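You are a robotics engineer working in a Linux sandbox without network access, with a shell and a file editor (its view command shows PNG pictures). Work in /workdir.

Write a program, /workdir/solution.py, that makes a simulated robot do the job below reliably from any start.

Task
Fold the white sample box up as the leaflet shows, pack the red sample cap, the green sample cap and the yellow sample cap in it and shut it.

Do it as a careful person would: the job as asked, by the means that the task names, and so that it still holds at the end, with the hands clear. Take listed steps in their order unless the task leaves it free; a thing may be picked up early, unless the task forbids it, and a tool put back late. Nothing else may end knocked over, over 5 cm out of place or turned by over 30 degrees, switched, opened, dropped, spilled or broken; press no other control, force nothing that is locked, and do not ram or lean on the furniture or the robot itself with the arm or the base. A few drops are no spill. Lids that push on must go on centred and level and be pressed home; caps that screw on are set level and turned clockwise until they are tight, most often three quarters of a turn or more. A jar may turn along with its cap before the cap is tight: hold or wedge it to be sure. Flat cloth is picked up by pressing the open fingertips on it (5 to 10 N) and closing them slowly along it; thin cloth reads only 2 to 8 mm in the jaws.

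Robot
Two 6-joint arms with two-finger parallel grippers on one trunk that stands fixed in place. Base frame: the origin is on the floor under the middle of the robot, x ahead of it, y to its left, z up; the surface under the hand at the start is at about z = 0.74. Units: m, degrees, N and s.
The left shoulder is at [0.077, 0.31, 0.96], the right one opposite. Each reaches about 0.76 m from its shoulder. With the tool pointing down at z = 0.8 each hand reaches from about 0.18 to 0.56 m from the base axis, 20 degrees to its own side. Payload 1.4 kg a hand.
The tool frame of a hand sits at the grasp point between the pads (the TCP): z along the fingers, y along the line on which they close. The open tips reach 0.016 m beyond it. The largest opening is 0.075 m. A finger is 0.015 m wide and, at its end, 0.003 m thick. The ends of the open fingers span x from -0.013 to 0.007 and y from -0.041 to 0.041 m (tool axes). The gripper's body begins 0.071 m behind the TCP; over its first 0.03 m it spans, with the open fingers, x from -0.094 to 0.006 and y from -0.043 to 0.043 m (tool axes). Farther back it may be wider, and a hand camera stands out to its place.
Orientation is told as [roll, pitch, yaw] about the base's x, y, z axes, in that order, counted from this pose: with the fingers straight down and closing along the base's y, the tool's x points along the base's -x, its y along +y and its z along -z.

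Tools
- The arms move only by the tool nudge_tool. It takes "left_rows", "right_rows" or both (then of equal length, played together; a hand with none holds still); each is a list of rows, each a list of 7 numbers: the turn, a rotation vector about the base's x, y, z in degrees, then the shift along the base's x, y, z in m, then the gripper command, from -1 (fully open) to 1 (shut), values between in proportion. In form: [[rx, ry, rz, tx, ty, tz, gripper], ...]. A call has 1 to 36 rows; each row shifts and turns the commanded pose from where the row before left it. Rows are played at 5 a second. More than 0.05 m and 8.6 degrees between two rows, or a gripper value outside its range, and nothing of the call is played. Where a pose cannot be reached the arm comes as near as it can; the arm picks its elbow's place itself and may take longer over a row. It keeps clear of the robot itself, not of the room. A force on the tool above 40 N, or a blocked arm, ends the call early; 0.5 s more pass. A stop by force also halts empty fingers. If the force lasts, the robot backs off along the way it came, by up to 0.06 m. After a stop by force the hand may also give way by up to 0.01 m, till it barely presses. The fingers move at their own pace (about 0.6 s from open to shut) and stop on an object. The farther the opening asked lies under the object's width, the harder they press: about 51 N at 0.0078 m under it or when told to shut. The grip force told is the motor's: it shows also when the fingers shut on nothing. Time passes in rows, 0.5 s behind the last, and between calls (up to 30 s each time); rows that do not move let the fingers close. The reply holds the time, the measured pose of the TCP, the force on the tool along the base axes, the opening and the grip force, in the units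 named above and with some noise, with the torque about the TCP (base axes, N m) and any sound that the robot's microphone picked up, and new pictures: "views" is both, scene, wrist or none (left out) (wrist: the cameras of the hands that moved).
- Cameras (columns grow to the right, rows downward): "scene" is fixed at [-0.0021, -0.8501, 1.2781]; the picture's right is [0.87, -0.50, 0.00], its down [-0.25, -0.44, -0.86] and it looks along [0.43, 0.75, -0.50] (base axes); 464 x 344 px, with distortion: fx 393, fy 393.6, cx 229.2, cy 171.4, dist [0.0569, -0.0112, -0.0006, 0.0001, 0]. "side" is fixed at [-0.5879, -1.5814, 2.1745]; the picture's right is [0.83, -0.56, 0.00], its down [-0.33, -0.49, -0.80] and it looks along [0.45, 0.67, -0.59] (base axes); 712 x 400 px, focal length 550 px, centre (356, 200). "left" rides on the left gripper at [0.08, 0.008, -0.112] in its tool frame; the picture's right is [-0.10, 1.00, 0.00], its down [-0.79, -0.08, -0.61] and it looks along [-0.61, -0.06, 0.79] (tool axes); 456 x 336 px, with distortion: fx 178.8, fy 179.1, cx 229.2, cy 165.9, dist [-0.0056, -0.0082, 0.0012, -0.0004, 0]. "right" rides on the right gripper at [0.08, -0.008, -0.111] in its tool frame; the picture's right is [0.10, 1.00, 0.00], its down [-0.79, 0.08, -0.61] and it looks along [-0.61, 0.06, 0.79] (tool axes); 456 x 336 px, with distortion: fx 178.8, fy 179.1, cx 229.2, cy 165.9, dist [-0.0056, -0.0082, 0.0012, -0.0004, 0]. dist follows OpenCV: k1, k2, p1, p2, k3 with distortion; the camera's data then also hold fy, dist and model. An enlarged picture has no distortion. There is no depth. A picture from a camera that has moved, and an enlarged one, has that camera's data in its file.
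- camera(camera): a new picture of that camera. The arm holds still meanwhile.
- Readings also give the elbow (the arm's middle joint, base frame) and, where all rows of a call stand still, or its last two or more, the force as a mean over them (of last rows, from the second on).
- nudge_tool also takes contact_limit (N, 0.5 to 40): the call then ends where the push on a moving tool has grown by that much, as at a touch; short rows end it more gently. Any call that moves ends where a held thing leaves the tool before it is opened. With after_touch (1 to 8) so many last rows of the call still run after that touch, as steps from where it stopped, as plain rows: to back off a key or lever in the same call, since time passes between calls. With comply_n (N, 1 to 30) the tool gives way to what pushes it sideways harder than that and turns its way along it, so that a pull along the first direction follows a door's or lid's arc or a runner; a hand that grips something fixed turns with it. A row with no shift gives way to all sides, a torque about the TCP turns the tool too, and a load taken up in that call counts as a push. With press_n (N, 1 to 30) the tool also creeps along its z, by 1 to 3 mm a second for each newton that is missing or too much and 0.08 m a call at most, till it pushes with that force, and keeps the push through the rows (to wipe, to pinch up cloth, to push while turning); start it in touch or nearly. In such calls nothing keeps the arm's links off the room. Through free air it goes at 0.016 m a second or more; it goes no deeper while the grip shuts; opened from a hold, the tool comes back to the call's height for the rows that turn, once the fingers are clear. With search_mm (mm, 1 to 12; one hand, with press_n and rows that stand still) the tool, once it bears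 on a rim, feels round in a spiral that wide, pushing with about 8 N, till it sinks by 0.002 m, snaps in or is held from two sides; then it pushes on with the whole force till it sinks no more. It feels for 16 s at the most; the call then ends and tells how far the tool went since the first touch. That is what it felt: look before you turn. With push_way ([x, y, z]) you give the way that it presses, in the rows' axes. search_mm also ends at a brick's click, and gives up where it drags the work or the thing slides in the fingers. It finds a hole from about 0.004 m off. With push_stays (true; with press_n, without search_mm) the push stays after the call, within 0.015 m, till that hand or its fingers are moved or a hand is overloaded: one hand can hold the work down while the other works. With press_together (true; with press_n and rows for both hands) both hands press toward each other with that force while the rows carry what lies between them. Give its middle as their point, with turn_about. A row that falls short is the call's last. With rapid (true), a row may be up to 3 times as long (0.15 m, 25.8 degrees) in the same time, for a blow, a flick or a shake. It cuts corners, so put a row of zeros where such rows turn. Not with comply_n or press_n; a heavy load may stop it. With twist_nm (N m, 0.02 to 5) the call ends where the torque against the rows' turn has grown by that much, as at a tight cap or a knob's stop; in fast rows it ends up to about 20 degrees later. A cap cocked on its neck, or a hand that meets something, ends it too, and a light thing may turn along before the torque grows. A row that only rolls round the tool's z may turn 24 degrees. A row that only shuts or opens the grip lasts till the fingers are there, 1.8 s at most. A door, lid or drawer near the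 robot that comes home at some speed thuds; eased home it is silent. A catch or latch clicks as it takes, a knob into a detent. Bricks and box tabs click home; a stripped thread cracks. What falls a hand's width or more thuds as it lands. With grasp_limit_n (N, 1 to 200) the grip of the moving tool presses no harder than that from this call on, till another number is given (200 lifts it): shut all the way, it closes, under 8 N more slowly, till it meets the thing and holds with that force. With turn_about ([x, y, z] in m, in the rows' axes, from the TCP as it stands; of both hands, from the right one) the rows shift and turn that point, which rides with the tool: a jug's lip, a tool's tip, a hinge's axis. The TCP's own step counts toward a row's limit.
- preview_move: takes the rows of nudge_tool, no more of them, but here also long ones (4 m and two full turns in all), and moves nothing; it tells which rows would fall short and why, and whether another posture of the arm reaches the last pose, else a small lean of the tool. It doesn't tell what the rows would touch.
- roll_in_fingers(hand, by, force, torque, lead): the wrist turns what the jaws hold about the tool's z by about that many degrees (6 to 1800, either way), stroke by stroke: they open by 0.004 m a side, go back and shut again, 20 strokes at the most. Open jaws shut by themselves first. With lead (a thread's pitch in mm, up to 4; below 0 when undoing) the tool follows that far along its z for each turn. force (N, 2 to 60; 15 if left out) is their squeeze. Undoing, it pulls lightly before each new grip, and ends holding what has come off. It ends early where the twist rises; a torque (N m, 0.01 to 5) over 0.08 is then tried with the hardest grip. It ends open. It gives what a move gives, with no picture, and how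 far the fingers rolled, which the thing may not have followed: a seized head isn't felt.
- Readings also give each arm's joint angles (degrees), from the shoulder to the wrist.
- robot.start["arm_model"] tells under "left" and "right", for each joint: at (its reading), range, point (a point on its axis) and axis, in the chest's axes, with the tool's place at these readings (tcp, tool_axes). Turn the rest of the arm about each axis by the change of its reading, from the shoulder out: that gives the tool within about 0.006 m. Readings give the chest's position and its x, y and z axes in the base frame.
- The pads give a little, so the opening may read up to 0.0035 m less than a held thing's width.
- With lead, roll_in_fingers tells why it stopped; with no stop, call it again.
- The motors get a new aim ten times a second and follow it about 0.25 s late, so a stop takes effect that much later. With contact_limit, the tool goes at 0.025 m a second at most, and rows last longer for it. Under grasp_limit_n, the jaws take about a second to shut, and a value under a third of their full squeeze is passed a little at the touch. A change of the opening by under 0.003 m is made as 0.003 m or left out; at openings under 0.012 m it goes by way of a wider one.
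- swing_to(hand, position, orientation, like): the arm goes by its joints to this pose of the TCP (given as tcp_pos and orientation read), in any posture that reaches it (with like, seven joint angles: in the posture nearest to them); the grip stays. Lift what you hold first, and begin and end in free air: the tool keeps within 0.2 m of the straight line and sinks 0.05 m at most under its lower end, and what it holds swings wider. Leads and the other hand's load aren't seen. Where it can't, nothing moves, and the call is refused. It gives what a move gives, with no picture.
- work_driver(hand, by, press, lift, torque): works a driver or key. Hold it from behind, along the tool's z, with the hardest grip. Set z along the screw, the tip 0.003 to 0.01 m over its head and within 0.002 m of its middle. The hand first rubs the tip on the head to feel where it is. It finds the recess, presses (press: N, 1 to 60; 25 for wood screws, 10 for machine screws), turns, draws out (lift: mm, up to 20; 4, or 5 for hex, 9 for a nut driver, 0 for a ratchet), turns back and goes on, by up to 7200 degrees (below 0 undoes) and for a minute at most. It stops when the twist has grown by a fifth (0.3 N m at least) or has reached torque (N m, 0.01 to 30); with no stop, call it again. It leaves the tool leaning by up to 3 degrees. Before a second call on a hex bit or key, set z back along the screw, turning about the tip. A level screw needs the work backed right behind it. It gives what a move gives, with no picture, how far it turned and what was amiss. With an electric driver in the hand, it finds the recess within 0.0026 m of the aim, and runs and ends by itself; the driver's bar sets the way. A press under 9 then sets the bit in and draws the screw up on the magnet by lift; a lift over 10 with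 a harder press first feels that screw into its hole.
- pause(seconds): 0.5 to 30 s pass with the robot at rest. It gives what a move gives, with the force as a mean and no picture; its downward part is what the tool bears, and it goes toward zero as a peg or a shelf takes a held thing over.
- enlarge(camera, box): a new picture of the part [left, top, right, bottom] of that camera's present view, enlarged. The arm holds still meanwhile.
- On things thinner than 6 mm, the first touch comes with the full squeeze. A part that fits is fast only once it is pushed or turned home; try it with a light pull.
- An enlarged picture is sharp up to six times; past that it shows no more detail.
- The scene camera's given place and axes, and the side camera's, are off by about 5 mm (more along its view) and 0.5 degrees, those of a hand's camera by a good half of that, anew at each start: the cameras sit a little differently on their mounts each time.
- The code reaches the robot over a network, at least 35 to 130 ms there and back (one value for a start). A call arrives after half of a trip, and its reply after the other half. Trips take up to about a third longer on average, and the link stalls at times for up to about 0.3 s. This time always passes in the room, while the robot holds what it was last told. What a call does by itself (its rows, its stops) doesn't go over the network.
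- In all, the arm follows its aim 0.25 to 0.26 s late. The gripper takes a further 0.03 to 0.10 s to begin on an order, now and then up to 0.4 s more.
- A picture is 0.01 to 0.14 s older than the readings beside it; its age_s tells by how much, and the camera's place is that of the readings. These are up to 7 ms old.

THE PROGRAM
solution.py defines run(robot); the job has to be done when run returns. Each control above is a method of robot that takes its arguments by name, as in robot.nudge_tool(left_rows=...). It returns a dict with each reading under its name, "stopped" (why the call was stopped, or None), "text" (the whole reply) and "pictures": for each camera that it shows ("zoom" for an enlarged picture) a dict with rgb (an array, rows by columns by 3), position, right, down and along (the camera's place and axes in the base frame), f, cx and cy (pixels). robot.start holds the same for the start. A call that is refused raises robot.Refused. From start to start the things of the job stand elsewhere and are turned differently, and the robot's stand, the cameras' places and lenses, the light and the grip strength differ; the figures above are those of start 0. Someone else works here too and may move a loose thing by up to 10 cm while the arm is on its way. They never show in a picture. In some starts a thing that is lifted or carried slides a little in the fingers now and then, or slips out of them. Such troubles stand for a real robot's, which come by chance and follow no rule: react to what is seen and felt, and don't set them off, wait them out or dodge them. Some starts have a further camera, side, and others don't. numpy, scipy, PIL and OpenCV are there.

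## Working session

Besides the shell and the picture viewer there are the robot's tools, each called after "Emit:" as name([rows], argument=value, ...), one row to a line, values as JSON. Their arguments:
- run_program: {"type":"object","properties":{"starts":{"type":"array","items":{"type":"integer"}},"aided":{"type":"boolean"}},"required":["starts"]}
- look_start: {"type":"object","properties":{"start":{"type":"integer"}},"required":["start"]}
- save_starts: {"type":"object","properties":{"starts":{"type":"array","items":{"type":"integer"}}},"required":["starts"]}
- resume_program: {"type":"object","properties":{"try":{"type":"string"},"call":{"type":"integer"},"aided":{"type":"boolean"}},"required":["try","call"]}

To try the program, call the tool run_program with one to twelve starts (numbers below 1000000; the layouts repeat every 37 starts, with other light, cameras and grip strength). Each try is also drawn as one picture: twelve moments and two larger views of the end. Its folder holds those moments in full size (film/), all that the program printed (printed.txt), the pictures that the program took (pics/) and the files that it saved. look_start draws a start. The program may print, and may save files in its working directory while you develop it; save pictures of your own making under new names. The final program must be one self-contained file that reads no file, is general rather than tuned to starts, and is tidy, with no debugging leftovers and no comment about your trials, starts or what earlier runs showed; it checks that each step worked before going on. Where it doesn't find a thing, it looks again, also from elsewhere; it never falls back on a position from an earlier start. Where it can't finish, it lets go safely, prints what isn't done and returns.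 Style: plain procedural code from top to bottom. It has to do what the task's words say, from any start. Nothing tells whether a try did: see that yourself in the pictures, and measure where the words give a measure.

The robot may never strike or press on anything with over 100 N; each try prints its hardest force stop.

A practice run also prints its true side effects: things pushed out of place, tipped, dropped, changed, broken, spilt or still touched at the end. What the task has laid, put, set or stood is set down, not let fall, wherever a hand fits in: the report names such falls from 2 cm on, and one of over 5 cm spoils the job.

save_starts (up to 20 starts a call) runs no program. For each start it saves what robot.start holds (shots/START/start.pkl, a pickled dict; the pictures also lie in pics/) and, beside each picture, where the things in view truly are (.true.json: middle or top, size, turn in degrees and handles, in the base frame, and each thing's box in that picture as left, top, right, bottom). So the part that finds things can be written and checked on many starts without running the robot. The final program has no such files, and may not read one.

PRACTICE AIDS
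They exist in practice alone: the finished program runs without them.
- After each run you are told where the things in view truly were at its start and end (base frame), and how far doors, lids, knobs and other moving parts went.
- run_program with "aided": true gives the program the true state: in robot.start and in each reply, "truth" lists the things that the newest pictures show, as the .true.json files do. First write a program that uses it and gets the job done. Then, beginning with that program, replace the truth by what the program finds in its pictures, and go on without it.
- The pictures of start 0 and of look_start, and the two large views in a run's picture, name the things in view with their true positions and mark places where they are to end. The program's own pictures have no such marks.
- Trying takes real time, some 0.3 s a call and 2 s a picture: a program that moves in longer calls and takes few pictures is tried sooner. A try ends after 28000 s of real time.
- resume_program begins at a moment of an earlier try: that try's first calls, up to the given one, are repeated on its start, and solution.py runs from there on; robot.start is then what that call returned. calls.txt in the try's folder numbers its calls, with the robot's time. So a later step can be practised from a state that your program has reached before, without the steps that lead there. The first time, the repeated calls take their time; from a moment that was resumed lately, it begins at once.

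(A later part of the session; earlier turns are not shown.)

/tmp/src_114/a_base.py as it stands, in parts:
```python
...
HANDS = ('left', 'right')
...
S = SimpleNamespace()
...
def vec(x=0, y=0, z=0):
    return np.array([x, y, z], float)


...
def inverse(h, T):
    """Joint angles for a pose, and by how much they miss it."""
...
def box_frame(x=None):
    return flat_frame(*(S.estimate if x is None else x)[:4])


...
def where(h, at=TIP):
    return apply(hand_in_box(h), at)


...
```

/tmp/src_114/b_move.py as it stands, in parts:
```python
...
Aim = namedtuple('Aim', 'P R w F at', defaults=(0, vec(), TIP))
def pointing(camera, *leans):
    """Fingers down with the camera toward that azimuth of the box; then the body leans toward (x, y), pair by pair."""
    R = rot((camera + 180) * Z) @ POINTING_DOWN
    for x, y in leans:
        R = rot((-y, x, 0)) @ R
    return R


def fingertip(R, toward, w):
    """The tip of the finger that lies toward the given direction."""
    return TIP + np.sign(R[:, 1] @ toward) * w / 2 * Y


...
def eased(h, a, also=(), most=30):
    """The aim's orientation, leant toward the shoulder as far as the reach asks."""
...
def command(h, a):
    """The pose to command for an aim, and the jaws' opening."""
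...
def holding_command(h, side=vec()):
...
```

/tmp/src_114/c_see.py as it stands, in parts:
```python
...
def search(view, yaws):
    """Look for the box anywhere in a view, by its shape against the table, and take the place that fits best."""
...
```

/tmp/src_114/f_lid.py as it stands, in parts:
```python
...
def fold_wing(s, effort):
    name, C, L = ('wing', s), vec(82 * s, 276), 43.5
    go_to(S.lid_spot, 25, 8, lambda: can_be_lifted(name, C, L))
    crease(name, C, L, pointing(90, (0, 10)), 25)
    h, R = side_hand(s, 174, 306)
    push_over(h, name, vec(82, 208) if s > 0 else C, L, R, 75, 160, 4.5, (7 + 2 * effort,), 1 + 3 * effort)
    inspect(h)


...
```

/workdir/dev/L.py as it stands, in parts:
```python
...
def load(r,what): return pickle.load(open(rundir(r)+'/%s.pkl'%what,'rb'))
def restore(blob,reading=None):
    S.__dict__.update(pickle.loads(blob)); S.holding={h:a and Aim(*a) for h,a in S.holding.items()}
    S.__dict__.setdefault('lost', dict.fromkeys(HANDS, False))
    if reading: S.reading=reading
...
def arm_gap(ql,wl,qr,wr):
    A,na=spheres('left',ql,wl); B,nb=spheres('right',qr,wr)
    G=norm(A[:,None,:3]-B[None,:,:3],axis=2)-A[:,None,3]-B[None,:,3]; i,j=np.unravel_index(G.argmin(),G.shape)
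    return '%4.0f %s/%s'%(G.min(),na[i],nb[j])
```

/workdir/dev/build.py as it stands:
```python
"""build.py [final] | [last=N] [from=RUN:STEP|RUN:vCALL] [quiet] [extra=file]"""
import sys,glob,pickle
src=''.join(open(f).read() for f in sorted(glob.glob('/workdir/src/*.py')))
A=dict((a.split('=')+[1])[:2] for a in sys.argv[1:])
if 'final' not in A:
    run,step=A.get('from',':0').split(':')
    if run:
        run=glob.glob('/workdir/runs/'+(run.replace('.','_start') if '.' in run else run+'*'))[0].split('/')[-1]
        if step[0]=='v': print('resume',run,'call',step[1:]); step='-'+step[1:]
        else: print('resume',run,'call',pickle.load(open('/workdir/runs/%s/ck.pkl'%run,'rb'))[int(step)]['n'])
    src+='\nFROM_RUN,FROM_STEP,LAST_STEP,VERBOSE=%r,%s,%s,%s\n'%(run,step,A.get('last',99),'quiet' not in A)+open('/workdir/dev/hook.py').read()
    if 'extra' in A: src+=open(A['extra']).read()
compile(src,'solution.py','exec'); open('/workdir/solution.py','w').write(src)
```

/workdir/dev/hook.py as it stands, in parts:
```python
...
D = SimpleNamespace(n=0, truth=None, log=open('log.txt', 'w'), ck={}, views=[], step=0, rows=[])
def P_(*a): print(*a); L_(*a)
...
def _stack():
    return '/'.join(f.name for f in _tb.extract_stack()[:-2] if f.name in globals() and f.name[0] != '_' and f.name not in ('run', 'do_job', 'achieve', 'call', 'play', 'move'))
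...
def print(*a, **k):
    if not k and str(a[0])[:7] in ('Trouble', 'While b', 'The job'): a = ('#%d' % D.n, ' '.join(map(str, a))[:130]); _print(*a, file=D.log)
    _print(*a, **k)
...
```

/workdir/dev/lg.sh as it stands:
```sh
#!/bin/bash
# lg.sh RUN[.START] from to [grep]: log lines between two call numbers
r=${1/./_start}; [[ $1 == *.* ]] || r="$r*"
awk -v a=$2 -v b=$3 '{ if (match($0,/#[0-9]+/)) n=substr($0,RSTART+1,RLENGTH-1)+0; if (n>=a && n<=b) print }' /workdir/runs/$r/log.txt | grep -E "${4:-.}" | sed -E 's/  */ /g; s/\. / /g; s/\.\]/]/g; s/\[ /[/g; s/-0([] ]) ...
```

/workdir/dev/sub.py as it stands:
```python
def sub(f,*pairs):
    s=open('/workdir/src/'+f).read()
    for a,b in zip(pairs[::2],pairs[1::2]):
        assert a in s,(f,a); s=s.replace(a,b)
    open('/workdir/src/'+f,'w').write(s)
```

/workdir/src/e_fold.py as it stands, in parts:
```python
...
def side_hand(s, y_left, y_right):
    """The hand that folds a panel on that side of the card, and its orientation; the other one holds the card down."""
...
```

```bash
cd /workdir; W=190 dev/lg.sh 114.26 553 622 | head -90; head -c 600 runs/114_start26/log.txt | head -5; grep "^edge" runs/114_start26/log.txt
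```

```text
 #553 pack/move_cap/set_down l [36 -21 81] w70 F[0 0 0]
#555 SEE l move_cap/set_down/glance ok 323/0.94 box 384,-15,180 (398,-19,180) rs=90 ls=90 rfe=90 rbe=94 lfe=90 lbe=84 fw=90 wt=82 iw=97
#555 CAPS red [385 -58][395 -60] green [421 5][430 2] yellow [346 8][356 5]
17@532 the yellow cap is packed x1: box 384,-15,180 (398,-19,180) rs=90 ls=90 rfe=90 rbe=94 lfe=90 lbe=84 fw=90 wt=82 iw=97
==== step 18 call 555 a wing is up
 #556 go_to/carry/travel l [0 -89 93] w36 F[-1 -1 0]
#558 SEE l go_to/carry/look/glance ok 283/0.82 box 384,-15,180 (398,-19,180) rs=90 ls=90 rfe=90 rbe=94 lfe=90 lbe=84 fw=90 wt=82 iw=97
#558 CAPS red [383 -60][395 -60] green [419 3][430 2] yellow [343 7][356 5]
 #559 go_to/carry/settle l [-1 -89 74] w36 F[0 0 0]
 lag l [0.9 0.8 -3.6] aim [0 -88 70]
 #560 go_to/carry/settle l [1 -89 68] w36 F[0 0 0]
 lag l [-0.7 0.8 1.6] aim [0 -88 70]
 #561 fold_wing/go_to/carry l [-2 -86 30] w36 F[-1 1 0]
 #562 fold_wing/go_to/carry l [0 -87 28] w9 F[-1 0 1]
 #563 fold_wing/go_to/carry l [0 -86 28] w9 F[0 0 1]
 #564 go_to/carry/settle l [0 -87 28] w9 F[0 0 -1]
 lag l [0 -1.7 1.7] aim [0 -88 30]
 #565 go_to/carry/settle l [0 -89 29] w9 F[0 0 1]
 lag l [0.3 0.9 1.4] aim [0 -88 30]
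 #566 fold_wing/go_to/carry l [0 -89 29] w36 F[0 0 0]
 #567 fold_wing/go_to/carry l [2 -90 98] w36 F[0 0 0]
#569 SEE l go_to/carry/look/glance ok 303/0.85 box 384,30,180 (397,26,180) rs=90 ls=90 rfe=90 rbe=94 lfe=90 lbe=84 fw=90 wt=82 iw=97
#569 CAPS red [383 -14][395 -14] green [420 48][430 48] yellow [343 52][356 50]
 #570 side_hand/park/travel l [104 -351 197] w75 F[0 -1 1]
 #571 side_hand/hold/travel r [-1 309 75] w0 F[1 1 0]
#573 SEE r side_hand/hold/look/glance ok 272/0.73 box 384,31,180 (397,26,180) rs=90 ls=90 rfe=90 rbe=94 lfe=90 lbe=84 fw=90 wt=82 iw=97
#573 CAPS red [381 -3][395 -14] green [417 61][430 48] yellow [340 59][356 50]
 #574 fold_wing/side_hand/hold r [0 308 14] w0 F[0 0 1]
 #575 fold_wing/side_hand/hold r [0 309 4] w0 F[0 0 2]
 #576 fold_wing/side_hand/hold r [0 313 -1] w0 F[1 0 23]
 #577 fold_wing/push_over/travel l [98 206 91] w75 F[0 -1 1]
#579 SEE l push_over/look/glance ok 110/0.98 box 383,29,180 (397,26,180) rs=90 ls=90 rfe=90 rbe=94 lfe=90 lbe=84 fw=90 wt=82 iw=97
#579 CAPS
 #580 fold_wing/push_over l [97 208 24] w75 F[-1 -1 0] r [0 311 -1] w0 F[2 -1 23]
 #581 fold_wing/push_over/settle l [96 206 17] w75 F[0 -1 0] r [0 311 -1] w0 F[1 -1 21]
 lag l [-0.2 1.5 -2 ] aim [132 208 6]
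 #582 fold_wing/push_over/settle l [96 209 14] w75 F[1 -1 0] r [0 311 -1] w0 F[0 0 22]
 lag l [0.2 -0.7 0.3] aim [132 208 6]
 #583 fold_wing/push_over l [93 207 -4] w75 F[0 0 1] r [0 311 -1] w0 F[0 0 21]
 #584 fold_wing/push_over l [82 205 -3] w75 F[4 -1 1] r [1 311 -1] w0 F[-4 0 21]
 #585 fold_wing/push_over l [78 207 23] w75 F[6 -1 -4] r [0 311 -1] w0 F[-5 -1 23]
 #586 fold_wing/push_over/trace l [77 207 23] w75 F[7 -2 -4] r [-2 311 -1] w0 F[-3 -1 22]
 lag l [-23.3 1.9 11.7] aim [92 208 29]
 #587 fold_wing/push_over/trace l [69 200 25] w75 F[8 -2 -4] r [-3 309 0] w0 F[-3 0 20]
 lag l [-26.5 7.9 15.4] aim [82 208 34]
#587 Trouble before a wing is up: the left hand is held up
 #588 recover/back_off l [73 200 23] w75 F[0 1 0]
 #589 recover/back_off l [74 201 91] w75 F[0 0 0]
 #590 recover/back_off r [0 310 4] w0 F[1 0 1]
 #591 recover/back_off r [3 311 105] w0 F[1 0 0]
 #592 recover/overlook/travel l [116 -299 204] w75 F[0 0 -1]
 #595 recover/overlook/travel r [114 112 205] w75 F[1 0 0]
 #598 recover/overlook/travel r [113 415 206] w75 F[0 0 0]
 #601 recover/overlook/travel l [116 -150 207] w75 F[0 -1 0]
#594 SEE l recover/find_box ok 214/0.91 box 402,30,177 (417,28,177) rs=90 ls=90 rfe=90 rbe=94 lfe=90 lbe=84 fw=90 wt=82 iw=97 lf=0
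#597 SEE r recover/find_box ok 388/0.91 box 402,30,177 (417,28,177) rs=90 ls=90 rfe=90 rbe=94 lfe=90 lbe=84 fw=90 wt=82 iw=97
#600 SEE r recover/find_box ok 295/0.88 box 402,31,177 (417,28,177) rs=90 ls=90 rfe=90 rbe=94 lfe=90 lbe=84 fw=90 wt=82 iw=97 lf=0
#603 SEE l recover/find_box ok 373/0.91 box 402,31,177 (417,28,177) rs=90 ls=90 rfe=90 rbe=94 lfe=90 lbe=84 fw=90 wt=82 iw=97 lf=0
#603 CAPS red [400 -7][412 -13] green [440 45][450 47] yellow [364 54][376 54]
 #604 side_hand/park/travel l [143 -342 201] w75 F[0 0 0]
 #605 side_hand/hold/travel r [0 311 75] w0 F[0 0 0]
#607 SEE r side_hand/hold/look/glance ok 258/0.71 box 403,33,177 (417,28,177) rs=90 ls=90 rfe=90 rbe=94 lfe=90 lbe=84 fw=90 wt=82 iw=97 lf=0
#607 CAPS red [398 -1][412 -13] green [437 60][450 47] yellow [361 63][376 54]
 #608 fold_wing/side_hand/hold r [-3 312 13] w0 F[1 0 0]
 #609 fold_wing/side_hand/hold r [-2 312 4] w0 F[0 0 2]
 #610 fold_wing/side_hand/hold r [-1 315 -1] w0 F[1 -1 22]
 #611 fold_wing/push_over/travel l [99 207 92] w75 F[0 -2 0]
#613 SEE l push_over/look/glance ok 109/0.98 box 403,31,177 (417,28,177) rs=90 ls=90 rfe=90 rbe=94 lfe=90 lbe=84 fw=90 wt=82 iw=97 lf=0
#613 CAPS
 #614 fold_wing/push_over l [98 208 25] w75 F[-1 1 0] r [-1 314 -1] w0 F[0 -1 20]
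 #615 fold_wing/push_over/settle l [96 206 16] w75 F[0 -1 0] r [-1 313 -1] w0 F[1 0 23]
 lag l [-0.3 1.4 -1.7] aim [132 208 6]
 #616 fold_wing/push_over/settle l [96 208 15] w75 F[0 0 1] r [-1 313 -1] w0 F[0 -1 22]
 lag l [0.1 -0.4 -0.8] aim [132 208 6]
 #617 fold_wing/push_over l [94 207 -5] w75 F[1 1 1] r [-1 313 -1] w0 F[0 -2 21]
 #618 fold_wing/push_over l [91 205 -4] w75 F[7 -1 2] r [1 313 -1] w0 F[-3 -1 22]
 #619 fold_wing/push_over l [35 212 39] w75 F[-1 1 0] r [0 313 -1] w0 F[-3 0 22]
 #620 fold_wing/push_over/trace l [28 219 50] w75 F[-1 0 0] r [-3 313 -1] w0 F[-2 0 23]
 lag l [26.2 -13.2 -9.8] aim [92 208 29]
#620 Trouble before a wing is up: the left hand is held up
 #621 recover/back_off l [30 219 49] w75 F[0 1 -1]
 #622 recover/back_off l [30 219 92] w75 F[1 -1 0]
  #1 survey/survey/overlook/travel l [ 129. -330.  205.] w75 F[-1. -0.  0.]
  #4 survey/survey/overlook/travel r [130.  80. 204.] w75 F[-0. -0. -0.]
  #7 survey/survey/overlook/travel r [132. 331. 205.] w75 F[-1. -1.  0.]
  #10 survey/survey/overlook/travel l [130. -81. 205.] w75 F[-1.  0.  1.]
#0 SEE r survey/survey/find_box NO 31/0.18 box 400,0,180 (449,-278,201)
edge 278 right -605 [ 385. -175.  180.] [385.  30. 180.] box 435,-275,202 (449,-278,201) {'red': [504.0, 198.0], 'green': [475.0, 30.0], 'yellow': [596.0, 172.0]}
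```

```bash
cd /workdir; cat src/d_table.py
```

```text
# ---------------------------------------------------------------- the table, and moving things about on it

LEANS, FAR_LEANS = (-8, 0, 7, 13, 19, 25), (31, 37, 41, 44, 47, 50, 52, 54, 57, 60, 64, 68)


def overlook(h, y, far=False):
    a = from_table(vec(410, y, 190), pointing(180, (-22, 0))) if far else from_table(vec(270, y, 205), POINTING_DOWN)
    travel(h, a._replace(w=75))
    return take_view(h)


def find_box(views):
    """Fit the box in the views where it was last known, or else wherever it is."""
    may_have_moved(12, 4)
    for yaws in (None, np.arange(0, 360, 5)):
        for view in views:
            if absorb(view) if yaws is None else search(view, yaws):
                return sum(absorb(v) for v in views if v is not view) + 1
    return 0


def placed(polygons, B):
    return draw([apply(B, P) for P in polygons], GRID[0, 0], GRID.shape[:2]) > 0


def near(point, mm):
    return norm(GRID - point[:2], axis=-1) < mm


def value_at(image, P):
    return sample(image, (P[..., :2] - GRID[0, 0])[..., ::-1] / CELL)


def distance_to(mask):
    return cv2.distanceTransform((mask == 0).astype(np.uint8), cv2.DIST_L2, 5) * CELL


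def see_caps(views):
    """Take each cap's place from the view that shows it best; the colours that were seen."""
    seen = []
    for colour in COLOURS:
        middle, share = max((find_cap(view, colour) for view in views), key=lambda found: found[1])
        if share > 0.45:
            S.caps[colour] = middle
            seen.append(colour)
    return seen


def survey():
    """Find the box, the caps, the table's edges and where it is bare."""
    views = [make_view(h, S.robot.start['pictures'][h]) for h in HANDS[::-1]]
    for far in (False, True):
        views += [overlook(h, y, far) for h, y in (('left', 330), ('right', -80), ('right', -330), ('left', 80))]
        if not find_box(views):
            continue
        card = placed(card_corners(S.angle), box_frame())
        bare = grown(card, 10) | (sum(from_above(view, view.brown) for view in views) > 0.5)
        bare = cv2.morphologyEx(bare.astype(np.uint8), cv2.MORPH_OPEN, np.ones((3, 3), np.uint8))
        labels = cv2.connectedComponents(bare)[1]
        S.bare = labels == np.median(labels[card])
        front_face = np.median(GRID_X[S.bare.argmax(0)][S.bare.sum(0) > 30])
        S.edge = front_face + 10 + 0.12 * max(front_face - 190, 0)
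        S.right_end = np.median(GRID_Y[S.bare.argmax(1)][S.bare.sum(1) > 100])
        if len(see_caps(views)) == len(COLOURS):
            break
    else:
        raise Failed('the box and the three caps were not all found')
    for middle in S.caps.values():
        S.bare |= near(middle, 52) & (GRID[..., 0] > S.edge)
    things = ~S.bare & (np.abs(GRID[..., 0] - S.edge - 160) < 145) & (GRID[..., 1] > 100)
    things = cv2.morphologyEx(things.astype(np.uint8), cv2.MORPH_OPEN, np.ones((5, 5), np.uint8))
    choose_spots(GRID_Y[things.any(0).argmax()])


def choose_spots(left_end):
    """Where the box is worked on. The near side lies either well on the table or well over its edge."""
    x = max(402, S.edge + 168) if S.edge < 258 else max(385, S.edge + 78)
    y = np.clip(S.right_end + 375, -175, -125)
    S.tray_spot, S.front_spot, S.packing_spot = vec(x, y, 180), vec(x, -115, 180), vec(x, -15, 180)
    S.lid_spot = vec(x, np.clip(left_end - 190, -15, 30), 180)


def is_at(spot, mm, degrees):
    return norm(S.estimate[:2] - spot[:2]) < mm and abs(wrap(S.estimate[2] - spot[2])) < degrees


def between(a, b, t):
    """A pose of the card on its way from a to b, turning about its middle."""
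    middle = 80 * Y
    yaw = a[2] + t * wrap(b[2] - a[2])
    p = (1 - t) * apply(flat_frame(*a), middle) + t * apply(flat_frame(*b), middle) - rot(yaw * Z) @ middle
    return vec(*p[:2], yaw)


def stations(goal):
    """The poses by which the card gets to a goal; a wide turn is made over the table's front edge."""
    start = S.estimate[:3].copy()
    turn = wrap(goal[2] - start[2])
    if abs(turn) < 60:
        return [start, goal]
    pivot = vec(max(310, S.edge + 65), -170)
    yaws = start[2] + np.linspace(0, turn, int(abs(turn) / 40) + 2)[:-1]
    return [start] + [vec(*(pivot - rot(yaw * Z) @ (80 * Y))[:2], yaw) for yaw in yaws] + [goal]


def needed_room():
    """Where no cap's middle may be: on the card's way to the spot for folding, and where the hands work there."""
    poses = stations(S.tray_spot)
    room = np.zeros(GRID.shape[:2], bool)
    for a, b in zip(poses, poses[1:]):
        for t in np.linspace(0, 1, 8):
            room |= placed(card_corners(S.angle), flat_frame(*between(a, b, t)))
    lanes = [np.array([(-x, y, 0), (x, y, 0), (x, 400, 0), (-x, 400, 0)]) for x, y in ((205, -200), (130, -262))]
    return grown(room, CAP_RADIUS + 15) | placed(lanes, flat_frame(*S.front_spot))


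def from_shoulder(h, P):
    return norm(P[..., :2] - S.arm[h].points[0][:2], axis=-1)


def toward_shoulder(h, P, turn=0, lean=0):
    """An orientation in the base frame with the camera toward the shoulder, turned from there, leaning its way."""
    d = S.arm[h].points[0][:2] - P[:2]
    return rot((np.degrees(np.arctan2(d[1], d[0])) + turn) * Z) @ pointing(0, (lean, 0))


def drag_points(a, b):
    """A point of the card for each hand that lies flat on the table and within reach at both poses."""
    F = panel_frames(S.angle)
    P = np.array([(x, y, 3) for x in np.arange(-120, 121, 20) for y in np.arange(-180, 341, 20)], float)
    flat = [(P[:, :2] @ p.normals.T < p.offsets - 8).all(1) for n, p in CARD.items() if F[n][2, 2] > 0.998]
    P = P[np.any(flat, 0)]
    if len(flat) < len(CARD):
        P = P[(np.abs(P[:, 0]) < 25) & (np.abs(np.abs(P[:, 1]) - 91) > 45)]
    ends = np.array([apply(flat_frame(*pose), P) for pose in (a, b)])
    off = ((ends[..., 0] < S.edge + 25) | (ends[..., 1] < S.right_end + 25)).any(0)
    cost = {}
    for h in HANDS:
        far = from_shoulder(h, ends)
        cost[h] = (np.maximum(far - 470, 0) + 2 * np.maximum(260 - far, 0)).max(0) + 1000 * (off | (far > 640).any(0))
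    apart = norm(P[:, None] - P, axis=-1)
    beside = (ends[:, :, None, 1] - ends[:, None, :, 1]).min(0)
    total = (cost['left'][:, None] + cost['right'] + 0.3 * np.maximum(330 - apart, 0)
             + 3 * np.maximum(180 - apart, 0) + 3 * np.maximum(130 - beside, 0))
    i, j = np.unravel_index(total.argmin(), total.shape)
    if total[i, j] > 500:
        raise Failed('the hands cannot reach the card to move it')
    return {'left': P[i], 'right': P[j]}


def drag(goal, force=7):
    """Slide the card over the table under a fingertip of each hand."""
    points, poses = drag_points(S.estimate[:3], goal), {}
    for h in HANDS:
        release(h)
    for h, P in points.items():
        ends = np.array([apply(flat_frame(*pose), P) for pose in (S.estimate[:3], goal)])
        lean = np.interp(from_shoulder(h, ends).max(), [440, 640], [0, 32])
        poses[h] = toward_shoulder(h, ends.mean(0), 0, lean)
    for h in HANDS[::-1]:
        hold(h, points[h], box_frame()[:3, :3].T @ poses[h], force)
    start, goals = S.estimate[:3].copy(), {h: [] for h in HANDS}
    ways = {h: apply(flat_frame(*goal), P) - apply(flat_frame(*start), P) for h, P in points.items()}
    for t in np.linspace(0, 1, int(max(map(norm, ways.values())) / 10) + 2):
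        S.estimate[:3] = between(start, goal, t)
        B = box_frame()[:3, :3].T
        for h in HANDS:
            S.holding[h] = Aim(points[h], B @ poses[h], F=force * (0.35 * B @ unit(ways[h]) - Z))
            goals[h].append(command(h, S.holding[h]))
    may_have_moved(8, 2)
    play(goals, wait=1)
    for h in HANDS:
        learn(h, S.holding[h], 0.8)
    play({h: [command(h, S.holding[h])] for h in HANDS}, step=6, wait=1)
    for h in HANDS:
        forget(h)
    aims, S.holding = S.holding, dict.fromkeys(HANDS)
    for part in (lambda a: a._replace(F=-force * Z), lambda a: shifted(a, 0), lambda a: shifted(a, 90 * Z)):
        play({h: [command(h, part(a))] for h, a in aims.items()})
    look('right')


def carry(goal):
    """Slide the folded tray by its front wall."""
    park('right')
    release('left')
    for lean in range(10, 31, 4):
        a = Aim(vec(0, -88.3, 30), pointing(0, (lean, -3)), 36)
        if in_reach('left', shifted(a, 60 * Z)) and in_reach('left', a):
            break
    travel('left', shifted(a, 60 * Z))
    look('left')
    settle('left', shifted(a, 40 * Z))
    move('left', a, wait=1)
    a = a._replace(w=0)
    move('left', a, wait=5, grasp_limit_n=20)
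    if not 4 < opening('left') < 16:
        raise Mishap('the front wall is not in the jaws')
    start, goals = S.estimate[:3].copy(), []
    for t in np.linspace(0, 1, 8)[1:]:
        S.estimate[:3] = start + t * vec(*(goal - start)[:2], wrap(goal[2] - start[2]))
        goals.append(command('left', a._replace(F=-Z)))
    may_have_moved(5, 3)
    play({'left': goals}, step=15, wait=1)
    settle('left', a)
    a = a._replace(w=36)
    move('left', a, wait=3, grasp_limit_n=200)
    move('left', shifted(a, 70 * Z))
    look('left')


def obstacles(but):
    """Distances to all that stands on the table but one cap, and to what is taller than a cap."""
    tall = cv2.morphologyEx((~S.bare & (GRID[..., 0] > S.edge + 10)).astype(np.uint8), cv2.MORPH_OPEN, np.ones((3, 3), np.uint8))
    tall = (tall > 0) | placed([P for P in card_corners(S.angle) if P[:, 2].max() > 25], box_frame())
    caps = [near(middle, CAP_RADIUS) for colour, middle in S.caps.items() if colour != but]
    return distance_to(np.any(caps + [tall], 0)), distance_to(tall)


def cap_grip(colour, middle, floor, lean):
    """The aim round a cap at that place with the most room for the hand, and that room.

    The camera under the hand allows no more than MOST_LEAN; for what is asked beyond, the cap is taken short of its middle.
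    """
    low, tall = obstacles(colour)
    best, most = None, -np.inf
    short, lean = max(lean - MOST_LEAN, 0), min(lean, MOST_LEAN)
    for turn in sorted(range(-110, 111, 10), key=abs):
        R = toward_shoulder('left', middle, turn, lean)
        a = from_table(vec(*middle, floor + 7 + (lean / 16) ** 2) + short * unit(R[:, 0] * [1, 1, 0]), R)
        P = apply(wanted_pose(a), np.vstack([finger_points(72), CAMERA_BODY])) - S.estimate[3] * Z
        room = min(value_at(low, P[P[:, 2] < 32]).min(), value_at(tall, P[P[:, 2] < 64]).min(), trunk_gap(a) - 22, 22)
        room -= 2 * max(5 - room, 0) + abs(turn) / 15
        if room > most and all(in_reach('left', shifted(a, z * Z), 33 if lean < 44 else 28) for z in (0, 75)):
            best, most = a, room
    return best, most


def best_lean(colour, goal, floor, leans):
    """A cap is taken and set down with the same lean, so that it stays level. None if no lean reaches both places."""
    rooms = [sum(cap_grip(colour, *place, lean)[1] for place in ((S.caps[colour], 0), (goal, floor)))
             - abs(lean - 8) / 5 - 2 * max(lean - 44, 0) for lean in leans]
    return leans[np.argmax(rooms)] if np.isfinite(max(rooms)) else None


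def see_cap(colour, a):
    """Where a cap is now, seen with the left hand from this aim or else from above the table."""
    travel('left', a)
    if colour in see_caps([take_view('left')]):
        return S.caps[colour]
    for y, far in ((S.caps[colour][1], False), (300, False), (60, True), (260, True), (-60, False)):
        if colour in see_caps([overlook('left', np.clip(y, -60, 380), far)]):
            return S.caps[colour]
    raise Mishap('the %s cap is nowhere to be seen' % colour)


def take_cap(colour, place, leans):
    """Bring the hand over a cap until the cap is seen where the hand is, and grip it. Gives the hand's lean."""
    park('right')
    release('left')
    for _ in range(5):
        planned, lean = S.caps[colour], best_lean(colour, *place(), leans)
        if lean is None:
            return None
        a = cap_grip(colour, planned, 0, lean)[0]._replace(w=75)
        seen = see_cap(colour, shifted(a, 70 * Z))
        if norm(seen - planned) < 12:
            a = shifted(a, box_frame()[:3, :3].T @ vec(*(seen - planned)))
            settle('left', shifted(a, 32 * Z))
            see_caps([take_view('left')])
            if norm(S.caps[colour] - seen) < 7:
                break
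    else:
        raise Mishap('the %s cap is not where it was seen' % colour)
    move('left', a, step=10, wait=1)
    move('left', a._replace(w=0), wait=6, grasp_limit_n=12)
    if not holds_cap():
        raise Mishap('the %s cap is not in the jaws' % colour)
    return lean


def holds_cap():
    return 46 < opening('left') < 63 and S.sent['left'][1] == 0


def bring_cap(colour, goal, floor, lean, height):
    """Carry the cap in the left hand at that height to above a place; gives the aim for setting it down."""
    a = cap_grip(colour, goal, floor, lean)[0]
    if a is None:
        raise Mishap('the place for the %s cap is out of reach' % colour)
    travel('left', shifted(a, height * Z), clear=height)
    return a


def move_cap(colour, place, height, leans, into_box=False):
    """Move a cap to the place that `place()` gives. After a mishap on the way it is put back. False if out of reach."""
    lean = take_cap(colour, place, leans)
    if lean is None:
        return False
    here, origin = Aim(where('left'), hand_in_box('left')[:3, :3]), S.caps[colour]
    goal, floor = place()
    try:
        move('left', shifted(here, height * Z), step=15)
        a = bring_cap(colour, goal, floor, lean, height)
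        if into_box:
            look('left')
            before, goal = goal, place()[0]
            if norm(goal - before) > 20:
                raise Mishap('the box has been moved')
            a = bring_cap(colour, goal, floor, lean, height)
    except Mishap:
        S.caps[colour] = origin
        if holds_cap():
            set_down(bring_cap(colour, origin, 0, lean, height), height)
        raise
    S.caps[colour] = goal
    set_down(a, height)
    return True


def set_down(a, height):
    settle('left', shifted(a, max(32, height - 25) * Z))
    settle('left', shifted(a, 8 * Z), times=1, step=10)
    move('left', a._replace(F=-Z), step=4, wait=1)
    a = a._replace(w=70)
    move('left', a, wait=3, grasp_limit_n=200)
    move('left', shifted(a, 75 * Z), step=15)
    glance('left')


def caps_in_the_way():
    room = needed_room()
    return [colour for colour, middle in S.caps.items() if value_at(room, middle) > 0.5]


def put_aside(colour):
    def place():
        gap = np.minimum(obstacles(colour)[0], GRID[..., 0] - S.edge + 15) - CAP_RADIUS
        far = from_shoulder('left', GRID)
        cost = (0.1 * norm(GRID - S.caps[colour], axis=-1) - np.minimum(gap, 35) + 10 * np.maximum(12 - gap, 0)
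                + 0.5 * np.maximum(far - 480, 0) + np.maximum(270 - far, 0) + 1000 * (grown(needed_room(), 12) | ~S.bare))
        if cost.min() > 200:
            raise Failed('there is no room to put the %s cap aside' % colour)
        return GRID[np.unravel_index(cost.argmin(), cost.shape)], 0

    if not move_cap(colour, place, 40, LEANS + FAR_LEANS):
        raise Mishap('the %s cap is out of reach' % colour)
```

```bash
cd /workdir; cat > dev/x10.py <<'EOF'
_play0 = play
def play(*a, **k):
    st=_stack()
    on = 'push_over' in st and 'travel' not in st
    _play0(*a, **k, **(dict(views='both') if on else {}))
    if on:
        T=D.truth
        def c(k): return (np.array(T[k]['centre'])*1000).round(0) if k in T else ''
        P_(' '.join(map(str,['#%d' % D.n, where('left').round(0), 'F', (np.array(S.reading['left_contact_force']) @ box_frame()[:3, :3]).round(0), 'r', where('right').round(0), '|', *['%s=%.0f' % (k, T[k]['now']) for k in ('rlw','llw','l','bw') if k in T], c(''), '%.1f' % T['']['yaw'] if '' in T else '', c('rlw')])).replace('. ',' ').replace('.]',']').replace('  ',' ').replace('  ',' '))
def do_job():
    fold_wing(1, 0)
EOF
python3 dev/build.py from=114.26:18 quiet extra=dev/x10.py
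```

```text
resume 114_start26 call 555
```

Emit:
resume_program(try="114_start26", call=555, aided=true)

```text
start 26: the program ran to its end; ended at 954 s after 40 calls; force stops 0; side effects: none; picture: runs/121_start26/film.png
truly, at the start (base frame, m): white sample box middle [0.449, -0.278, 0.741], turned -159.0 degrees; red sample cap middle [0.521, 0.199, 0.753], turned -162.0 degrees; white sample box inside top [0.45, -0.28, 0.743], turned -159.0 degrees; green sample cap middle [0.481, 0.02, 0.753], turned -83.0 degrees; yellow sample cap middle [0.613, 0.172, 0.753], turned 26.0 degrees; white sample box right front ear middle [0.302, -0.209, 0.741], turned to -0.0 degrees (shut 90.0, open 0.0); white sample box inner wall middle [0.386, -0.115, 0.741], turned to 0.0 degrees (shut 90.0, open 0.0); white sample box wall top middle [0.396, -0.142, 0.741], turned to -0.0 degrees (shut 90.0, open 0.0); white paste jar middle [0.335, 0.465, 0.759], turned -90.0 degrees; white sample box front wall middle [0.406, -0.169, 0.741], turned to -0.0 degrees (shut 90.0, open 0.0); purple paste jar middle [0.335, 0.295, 0.759], turned -90.0 degrees; white sample box right side middle [0.345, -0.319, 0.741], turned to 0.0 degrees (shut 90.0, open 0.0); white sample box left front ear middle [0.511, -0.128, 0.741], turned to -0.0 degrees (shut 90.0, open 0.0); white sample box left side middle [0.554, -0.237, 0.741], turned to 0.0 degrees (shut 90.0, open 0.0); teal box middle [0.52, 0.38, 0.767], turned -90.0 degrees; white sample box right back ear middle [0.388, -0.428, 0.741], turned to 0.0 degrees (shut 90.0, open 0.0)
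truly, at the end (base frame, m): white sample box middle [0.424, 0.03, 0.741], turned 175.0 degrees; red sample cap middle [0.419, -0.011, 0.756], turned 108.0 degrees; white sample box inside top [0.424, 0.029, 0.743], turned 175.0 degrees; green sample cap middle [0.458, 0.049, 0.756], turned -33.0 degrees; yellow sample cap middle [0.385, 0.057, 0.756], turned 29.0 degrees; white sample box right lid wing middle [0.304, -0.193, 0.742], turned to -0.0 degrees (shut 90.0, open 0.0); white sample box lid flap middle [0.397, -0.305, 0.742], turned to 1.0 degrees (shut 90.0, open 0.0); white sample box lid middle [0.406, -0.198, 0.742], turned to -0.8 degrees (shut 90.0, open 0.0); white sample box right back ear middle [0.36, -0.052, 0.766], turned to 92.4 degrees (shut 90.0, open 0.0); white sample box back wall middle [0.415, -0.086, 0.742], turned to 0.6 degrees (shut 90.0, open 0.0); white sample box left lid wing middle [0.507, -0.21, 0.742], turned to 0.0 degrees (shut 90.0, open 0.0); white sample box left back ear middle [0.474, -0.065, 0.766], turned to 84.2 degrees (shut 90.0, open 0.0); white sample box right side middle [0.339, 0.037, 0.767], turned to 91.3 degrees (shut 90.0, open 0.0); white sample box left side middle [0.51, 0.024, 0.767], turned to 91.2 degrees (shut 90.0, open 0.0); white sample box right front ear middle [0.375, 0.123, 0.766], turned to 89.6 degrees (shut 90.0, open 0.0); white sample box wall top middle [0.431, 0.119, 0.793], turned to 82.4 degrees (shut 90.0, open 0.0)
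truly, parts that move: white sample box right front ear turns from 90 (shut) to 0 (open) degrees: -0 at the start, -77.9 to 172 on the way, 89.6 at the end; white sample box inner wall turns from 90 (shut) to 0 (open) degrees: 0 at the start, -0.2 to 106.1 on the way, 96.8 at the end; white sample box wall top turns from 90 (shut) to 0 (open) degrees: -0 at the start, -0.1 to 97.1 on the way, 82.4 at the end; white sample box front wall turns from 90 (shut) to 0 (open) degrees: -0 at the start, -0.1 to 90.7 on the way, 89.5 at the end; white sample box right side turns from 90 (shut) to 0 (open) degrees: 0 at the start, 0 to 160.9 on the way, 91.3 at the end; white sample box left front ear turns from 90 (shut) to 0 (open) degrees: -0 at the start, -76.6 to 171.5 on the way, 89.6 at the end; white sample box left side turns from 90 (shut) to 0 (open) degrees: 0 at the start, 0 to 160.5 on the way, 91.2 at the end; white sample box right back ear turns from 90 (shut) to 0 (open) degrees: 0 at the start, -77.8 to 172 on the way, 92.4 at the end
#584 [ 98 209 25] F [ 1 -1 -0] r [ -1 312 -1] | rlw=0 llw=0 l=-0 bw=0 [397 27 741] -180.0 [ 295 -205 742]
#585 [ 97 207 16] F [ 1 -1 0] r [ -1 311 -1] | rlw=0 llw=0 l=-0 bw=0 [397 27 741] -180.0 [ 295 -205 742]
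#586 [ 95 210 16] F [-0 0 -0] r [ -1 311 -1] | rlw=0 llw=0 l=-0 bw=0 [397 27 741] -180.0 [ 295 -205 742]
#587 [ 93 207 -4] F [ 1 -0 0] r [ -1 311 -1] | rlw=0 llw=0 l=0 bw=-0 [397 27 742] -180.0 [ 295 -205 741]
#588 [ 82 204 -3] F [ 6 -0 2] r [ 1 311 -2] | rlw=0 llw=0 l=0 bw=-0 [397 27 742] -180.0 [ 295 -205 741]
#589 [ 77 206 24] F [ 6 -1 -4] r [ 0 310 -1] | rlw=14 llw=0 l=-8 bw=-5 [398 26 756] 180.0 [ 296 -206 758]
#590 [ 75 205 23] F [ 7 -2 -4] r [ -2 310 -1] | rlw=14 llw=0 l=-9 bw=-5 [402 26 758] 179.0 [ 297 -204 758]
#591 [ 67 196 26] F [ 9 -5 -2] r [ -3 309 -1] | rlw=14 llw=0 l=-9 bw=-5 [424 27 764] 175.0 [ 304 -196 760]
#591 The job is not finished: the left hand is held up
calls 595 clock 954.0
```

```bash
cd /workdir; cat dev/L.py; cat > dev/g2.py <<'EOF'
exec(open('/workdir/dev/L.py').read())
for run,n in (('114.26',579),('114.22',480),('114.25',470)):
    V=load(run,'views'); ck=load(run,'ck'); v=[v for v in V if v['n']>ck[18]['n'] and 'push_over' in v['stack']][0]; restore(v['S'],v['reading'])
    S.bias={h:np.zeros(6) for h in HANDS}
    print(run,S.estimate[:3].round(0),S.edge)
    RL=pointing(270, (0, -20), (13, 0)); at=fingertip(RL,X,75)
    for yl in (208,225,240):
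        for yr,lean in ((306,25),(296,25),(286,25),(286,35),(276,35)):
            b=Aim(vec(0,yr,3),pointing(0,(0,lean)),F=-25*Z); b=b._replace(R=eased('right',b,[b.P+70*Z])); S.holding['right']=b
            qr=inverse('right',holding_command('right')[0])[0]; qr0=inverse('right',command('right',b._replace(F=vec()))[0])[0]
            out=[]
            for P,F in ((vec(125,yl,-10),-4.5*X),(vec(85,yl,36),-4*X),(vec(50,yl,15),vec(-1,0,-5)),(vec(50,yl,6),vec(-1,0,-9))):
                ql=inverse('left',command('left',Aim(P,RL,75,F,at))[0])[0]; out.append(round(arm_gap(ql,75,qr,0)[0]) if isinstance(arm_gap(ql,75,qr,0),tuple) else round(arm_gap(ql,75,qr,0)))
            print(yl,yr,lean,out,end=' | ')
        print()
EOF
python3 dev/g2.py
```

```text
"""offline access to the program and to a run's records"""
import sys,glob,pickle,types,os
os.chdir('/workdir')
exec(''.join(open(f).read() for f in sorted(glob.glob('/workdir/src/*.py'))))
np.set_printoptions(suppress=True,linewidth=220)
def rundir(r): return sorted(glob.glob("/workdir/runs/%s"%(r.replace(".","_start") if "." in r else r+"*")))[0]
def load(r,what): return pickle.load(open(rundir(r)+'/%s.pkl'%what,'rb'))
def restore(blob,reading=None):
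    S.__dict__.update(pickle.loads(blob)); S.holding={h:a and Aim(*a) for h,a in S.holding.items()}
    S.__dict__.setdefault('lost', dict.fromkeys(HANDS, False))
    if reading: S.reading=reading
def _chain(a,b,r,n): return [(*(np.array(a,float)+(np.array(b,float)-a)*t),r) for t in np.linspace(0,1,n)]
_BODY=np.array([(x,y,-75,13) for x in(-84,-58,-32,-6) for y in(-31,0,31)]+_chain((-44,0,-112),(-44,0,-175),29,4)+_chain((0,0,-150),(60,0,-131),9,4)+[(90,0,-121,19)],float)
_FINGER=np.array([(0,1.6,13,3),(0,2,4,4),(-10,2,4,4),(1,3,-9,5),(-22,3,-9,5),(1,6,-24,6),(-18,6,-24,6),(-36,6,-24,6),(-4,13,-50,11),(-30,13,-50,11),(-52,13,-48,11),(-72,13,-56,10),(-88,13,-60,8)],float)
def spheres(h,q,w):
    T,pts,axs=forward(h,q)
    F=_FINGER+[0,w/2,0,0]; H=np.vstack([F,F*[1,-1,1,1],_BODY]); H=np.c_[apply(T,H[:,:3]),H[:,3]]
    out=(pts[4]-pts[5])@axs[4]; o=axs[4]*np.sign(out); c=pts[4]-o*abs(out)
    wrist=[(*(c+o*40),36),(*(c+o*66),36),(*c,30),(*pts[3],36),(*((pts[3]+c+o*70)/2),28)]
    A=np.vstack([H,wrist,_chain(pts[2],pts[3],33,8)[:-1],_chain(pts[1],pts[2],36,8)])
    return A,['finger']*26+['rail']*12+['motor']*4+['cam']*5+['wrist']*5+['fore']*7+['upper']*8
def arm_gap(ql,wl,qr,wr):
    A,na=spheres('left',ql,wl); B,nb=spheres('right',qr,wr)
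    G=norm(A[:,None,:3]-B[None,:,:3],axis=2)-A[:,None,3]-B[None,:,3]; i,j=np.unravel_index(G.argmin(),G.shape)
    return '%4.0f %s/%s'%(G.min(),na[i],nb[j])
114.26 [384.  31. 180.] 278.4Traceback (most recent call last):
  File "/workdir/dev/g2.py", line 13, in <module>
    ql=inverse('left',command('left',Aim(P,RL,75,F,at))[0])[0]; out.append(round(arm_gap(ql,75,qr,0)[0]) if isinstance(arm_gap(ql,75,qr,0),tuple) else round(arm_gap(ql,75,qr,0)))
                                                                                                                                                       ~~~~~^^^^^^^^^^^^^^^^^^^^^
TypeError: type str doesn't define __round__ method
```

```bash
cd /workdir; python3 - <<'EOF'
s=open('dev/g2.py').read()
s=s.replace("out.append(round(arm_gap(ql,75,qr,0)[0]) if isinstance(arm_gap(ql,75,qr,0),tuple) else round(arm_gap(ql,75,qr,0)))","out.append(arm_gap(ql,75,qr,0))").replace("print(yl,yr,lean,out,end=' | ')","print(yl,yr,lean,*out)").replace("(208,225,240)","(208,225)").replace(",('114.25',470)","")
open('dev/g2.py','w').write(s)
EOF
python3 dev/g2.py
```

```text
114.26 [384.  31. 180.] 278.4
208 306 25   86 finger/cam   74 wrist/fore   82 finger/rail   72 finger/rail
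208 296 25   76 finger/cam   65 wrist/fore   74 wrist/fore   63 finger/rail
208 286 25   67 finger/cam   57 wrist/fore   64 finger/motor   54 finger/rail
208 286 35   93 finger/rail   78 wrist/fore   87 wrist/fore   75 finger/rail
208 276 35   83 finger/rail   71 wrist/fore   78 wrist/fore   67 finger/rail

225 306 25   71 finger/cam   57 wrist/fore   66 wrist/fore   56 finger/rail
225 296 25   61 finger/cam   49 wrist/fore   58 finger/motor   47 finger/rail
225 286 25   52 finger/cam   41 wrist/fore   48 finger/motor   39 finger/rail
225 286 35   78 finger/rail   62 wrist/fore   70 wrist/fore   60 finger/rail
225 276 35   68 finger/rail   54 wrist/fore   61 wrist/fore   52 finger/rail

114.22 [400.  29. 179.] 239.2
208 306 25   92 finger/rail   71 wrist/fore   78 finger/rail   69 finger/rail
208 296 25   84 finger/rail   63 wrist/fore   71 finger/rail   60 finger/rail
208 286 25   75 finger/rail   55 wrist/fore   63 wrist/fore   51 finger/rail
208 286 35   96 wrist/fore   75 wrist/fore   84 wrist/fore   72 finger/rail
208 276 35   88 finger/rail   68 wrist/fore   75 wrist/fore   63 finger/rail

225 306 25   78 finger/rail   54 wrist/fore   64 wrist/fore   53 finger/rail
225 296 25   69 finger/rail   46 wrist/fore   55 wrist/fore   44 finger/rail
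225 286 25   60 finger/rail   38 wrist/fore   47 wrist/fore   35 finger/rail
225 286 35   82 wrist/fore   59 wrist/fore   67 wrist/fore   56 finger/rail
225 276 35   73 finger/rail   52 wrist/fore   58 wrist/fore   48 finger/rail
```

```bash
cd /workdir; python3 - <<'EOF'
exec(open('/workdir/dev/sub.py').read())
sub('f_lid.py',"side_hand(s, 174, 306)","side_hand(s, 174, 288)")
EOF
cat > dev/pin.py <<'EOF'
import pickle,glob,sys,re,numpy as np
for d in sorted(glob.glob('/workdir/runs/*')):
    n=d.split('/')[-1]
    if not any(n.startswith(p) for p in sys.argv[1:]): continue
    L=open(d+'/log.txt').read().split('\n'); out=[]; step=0; cur=[]; last=None
    for l in L:
        m=re.match(r'==== step (\d+)',l)
        if m: step=int(m[1])
        m=re.match(r'\s+#(\d+) (\S+) r \[(.*?)\] w(\d+)',l)
        if m and m[2].endswith('pinch'): cur.append(int(m[4]))
        if 'STOP' in l and 'pinch' in l: out.append('%d:STOP'%step); cur=[]
        m=re.match(r'#(\d+) SEE r \S*pinch/inspect',l)
        if m and len(cur)>3:
            k={3:'rs',4:'ls',7:'iw',18:'rlw',19:'llw',20:'lf'}.get(step,'?'); a=re.search(r' %s=(-?\d+)\??(?:\((-?\d+)\))?'%k,l)
            if step!=last: out.append('|%d:'%step); last=step
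            out.append('w%d>%s'%(cur[2],(a[2] or a[1]) if a else 0)); cur=[]
    print(n[4:].replace('start',''),*out)
EOF
python3 dev/pin.py 098 110 114
```

```text
10 |3: w66>0 w64>-0 w61>9 w58>14 |4: w65>8 w57>14 |7: w68>0 w67>0 w63>3 w60>7 |18: w64>4 w64>15 |19: w66>0 w60>5 w53>13 |20: w65>16
16 |4: w68>13 w65>21 |7: w70>5 w69>4 w61>6
24 |4: w66>13 |7: w70>2 w66>2 w66>5 |19: w62>3 w59>15 |20: w66>16
33 |4: w67>4 4:STOP |7: w75>2 w67>2 w61>6 |19: w65>3 19:STOP |20: w75>17
4 |4: w69>1 w58>10 |7: w68>2 w66>-1 w64>8 w54>10 |19: w66>-0 w58>11 |20: w66>15
8 |4: w68>11 |7: w68>0 w66>-1 w64>-1 w58>-1 w68>0 w66>0 w64>0 w56>7 w68>8 w63>12
11 |4: w68>11 |7: w70>5 w67>6 |19: w66>5 w59>15 |20: w66>18
12 |3: w65>12 |4: w67>13 |7: w68>3 w66>5 w62>9 |18: w65>12 |19: w66>5 w56>15 |20: w66>16
15 |4: w66>14 |7: w68>-1 w65>0 w60>7 w57>12 |19: w66>0 w60>15 |20: w66>16
17 |3: w66>10 |4: w64>12 4:STOP |7: w75>0 w66>2 w61>5 |18: w65>0 w62>5 w58>15 |19: w69>-0 w59>13 |20: w68>18
2 |3: w65>13 |4: w64>11 |7: w70>7 w66>10
5 |4: w66>0 w60>7 w67>16 |7: w70>0 w68>1 w65>5
6 |4: w64>10 |7: w67>2 w66>5 w62>8 |19: w67>0 w62>2 w51>12 |20: w63>17
9 |4: w67>13 |7: w70>-0 w64>1 w60>4 w52>8 |19: w66>0 w61>13 |20: w67>16
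18 |4: w66>0 w63>7 w53>12 |7: w69>0 w62>0 w65>0 w55>6 w68>10
19 |4: w68>14 |7: w70>5 w66>11 |19: w63>5 19:STOP |20: w75>18
20 |3: w64>12 |4: w67>14 w61>20 |7: w70>6 w68>13
21 |3: w66>0 w62>9 w60>14 |4: w66>3 w59>10 |7: w69>-1 w65>5 w63>7 w56>13 |18: w63>2 w63>2 w60>2 w54>2 w64>2 w59>2 w59>2 w56>2 w64>2 w64>2 w60>2 w56>2 w65>2 w64>2 w63>2 w58>2 w63>14 |19: w67>-1 w57>0 w54>0 w49>3 w62>13 |20: w66>14
22 |3: w66>12 |4: w68>6 w66>16 |7: w69>0 w64>5 w64>7 |18: w66>0 w64>2 w58>13 |19: w66>0 w57>13 |20: w65>15
23 |4: w67>12 |7: w70>-0 w68>1 w61>5
25 |4: w68>5 w60>15 |7: w69>5 w68>10 |19: w68>5 19:STOP |20: w75>16
26 |4: w63>12 |7: w70>0 w63>0 w57>-1 w67>0 w70>0 w67>0 w57>5 w64>8 w67>12
```

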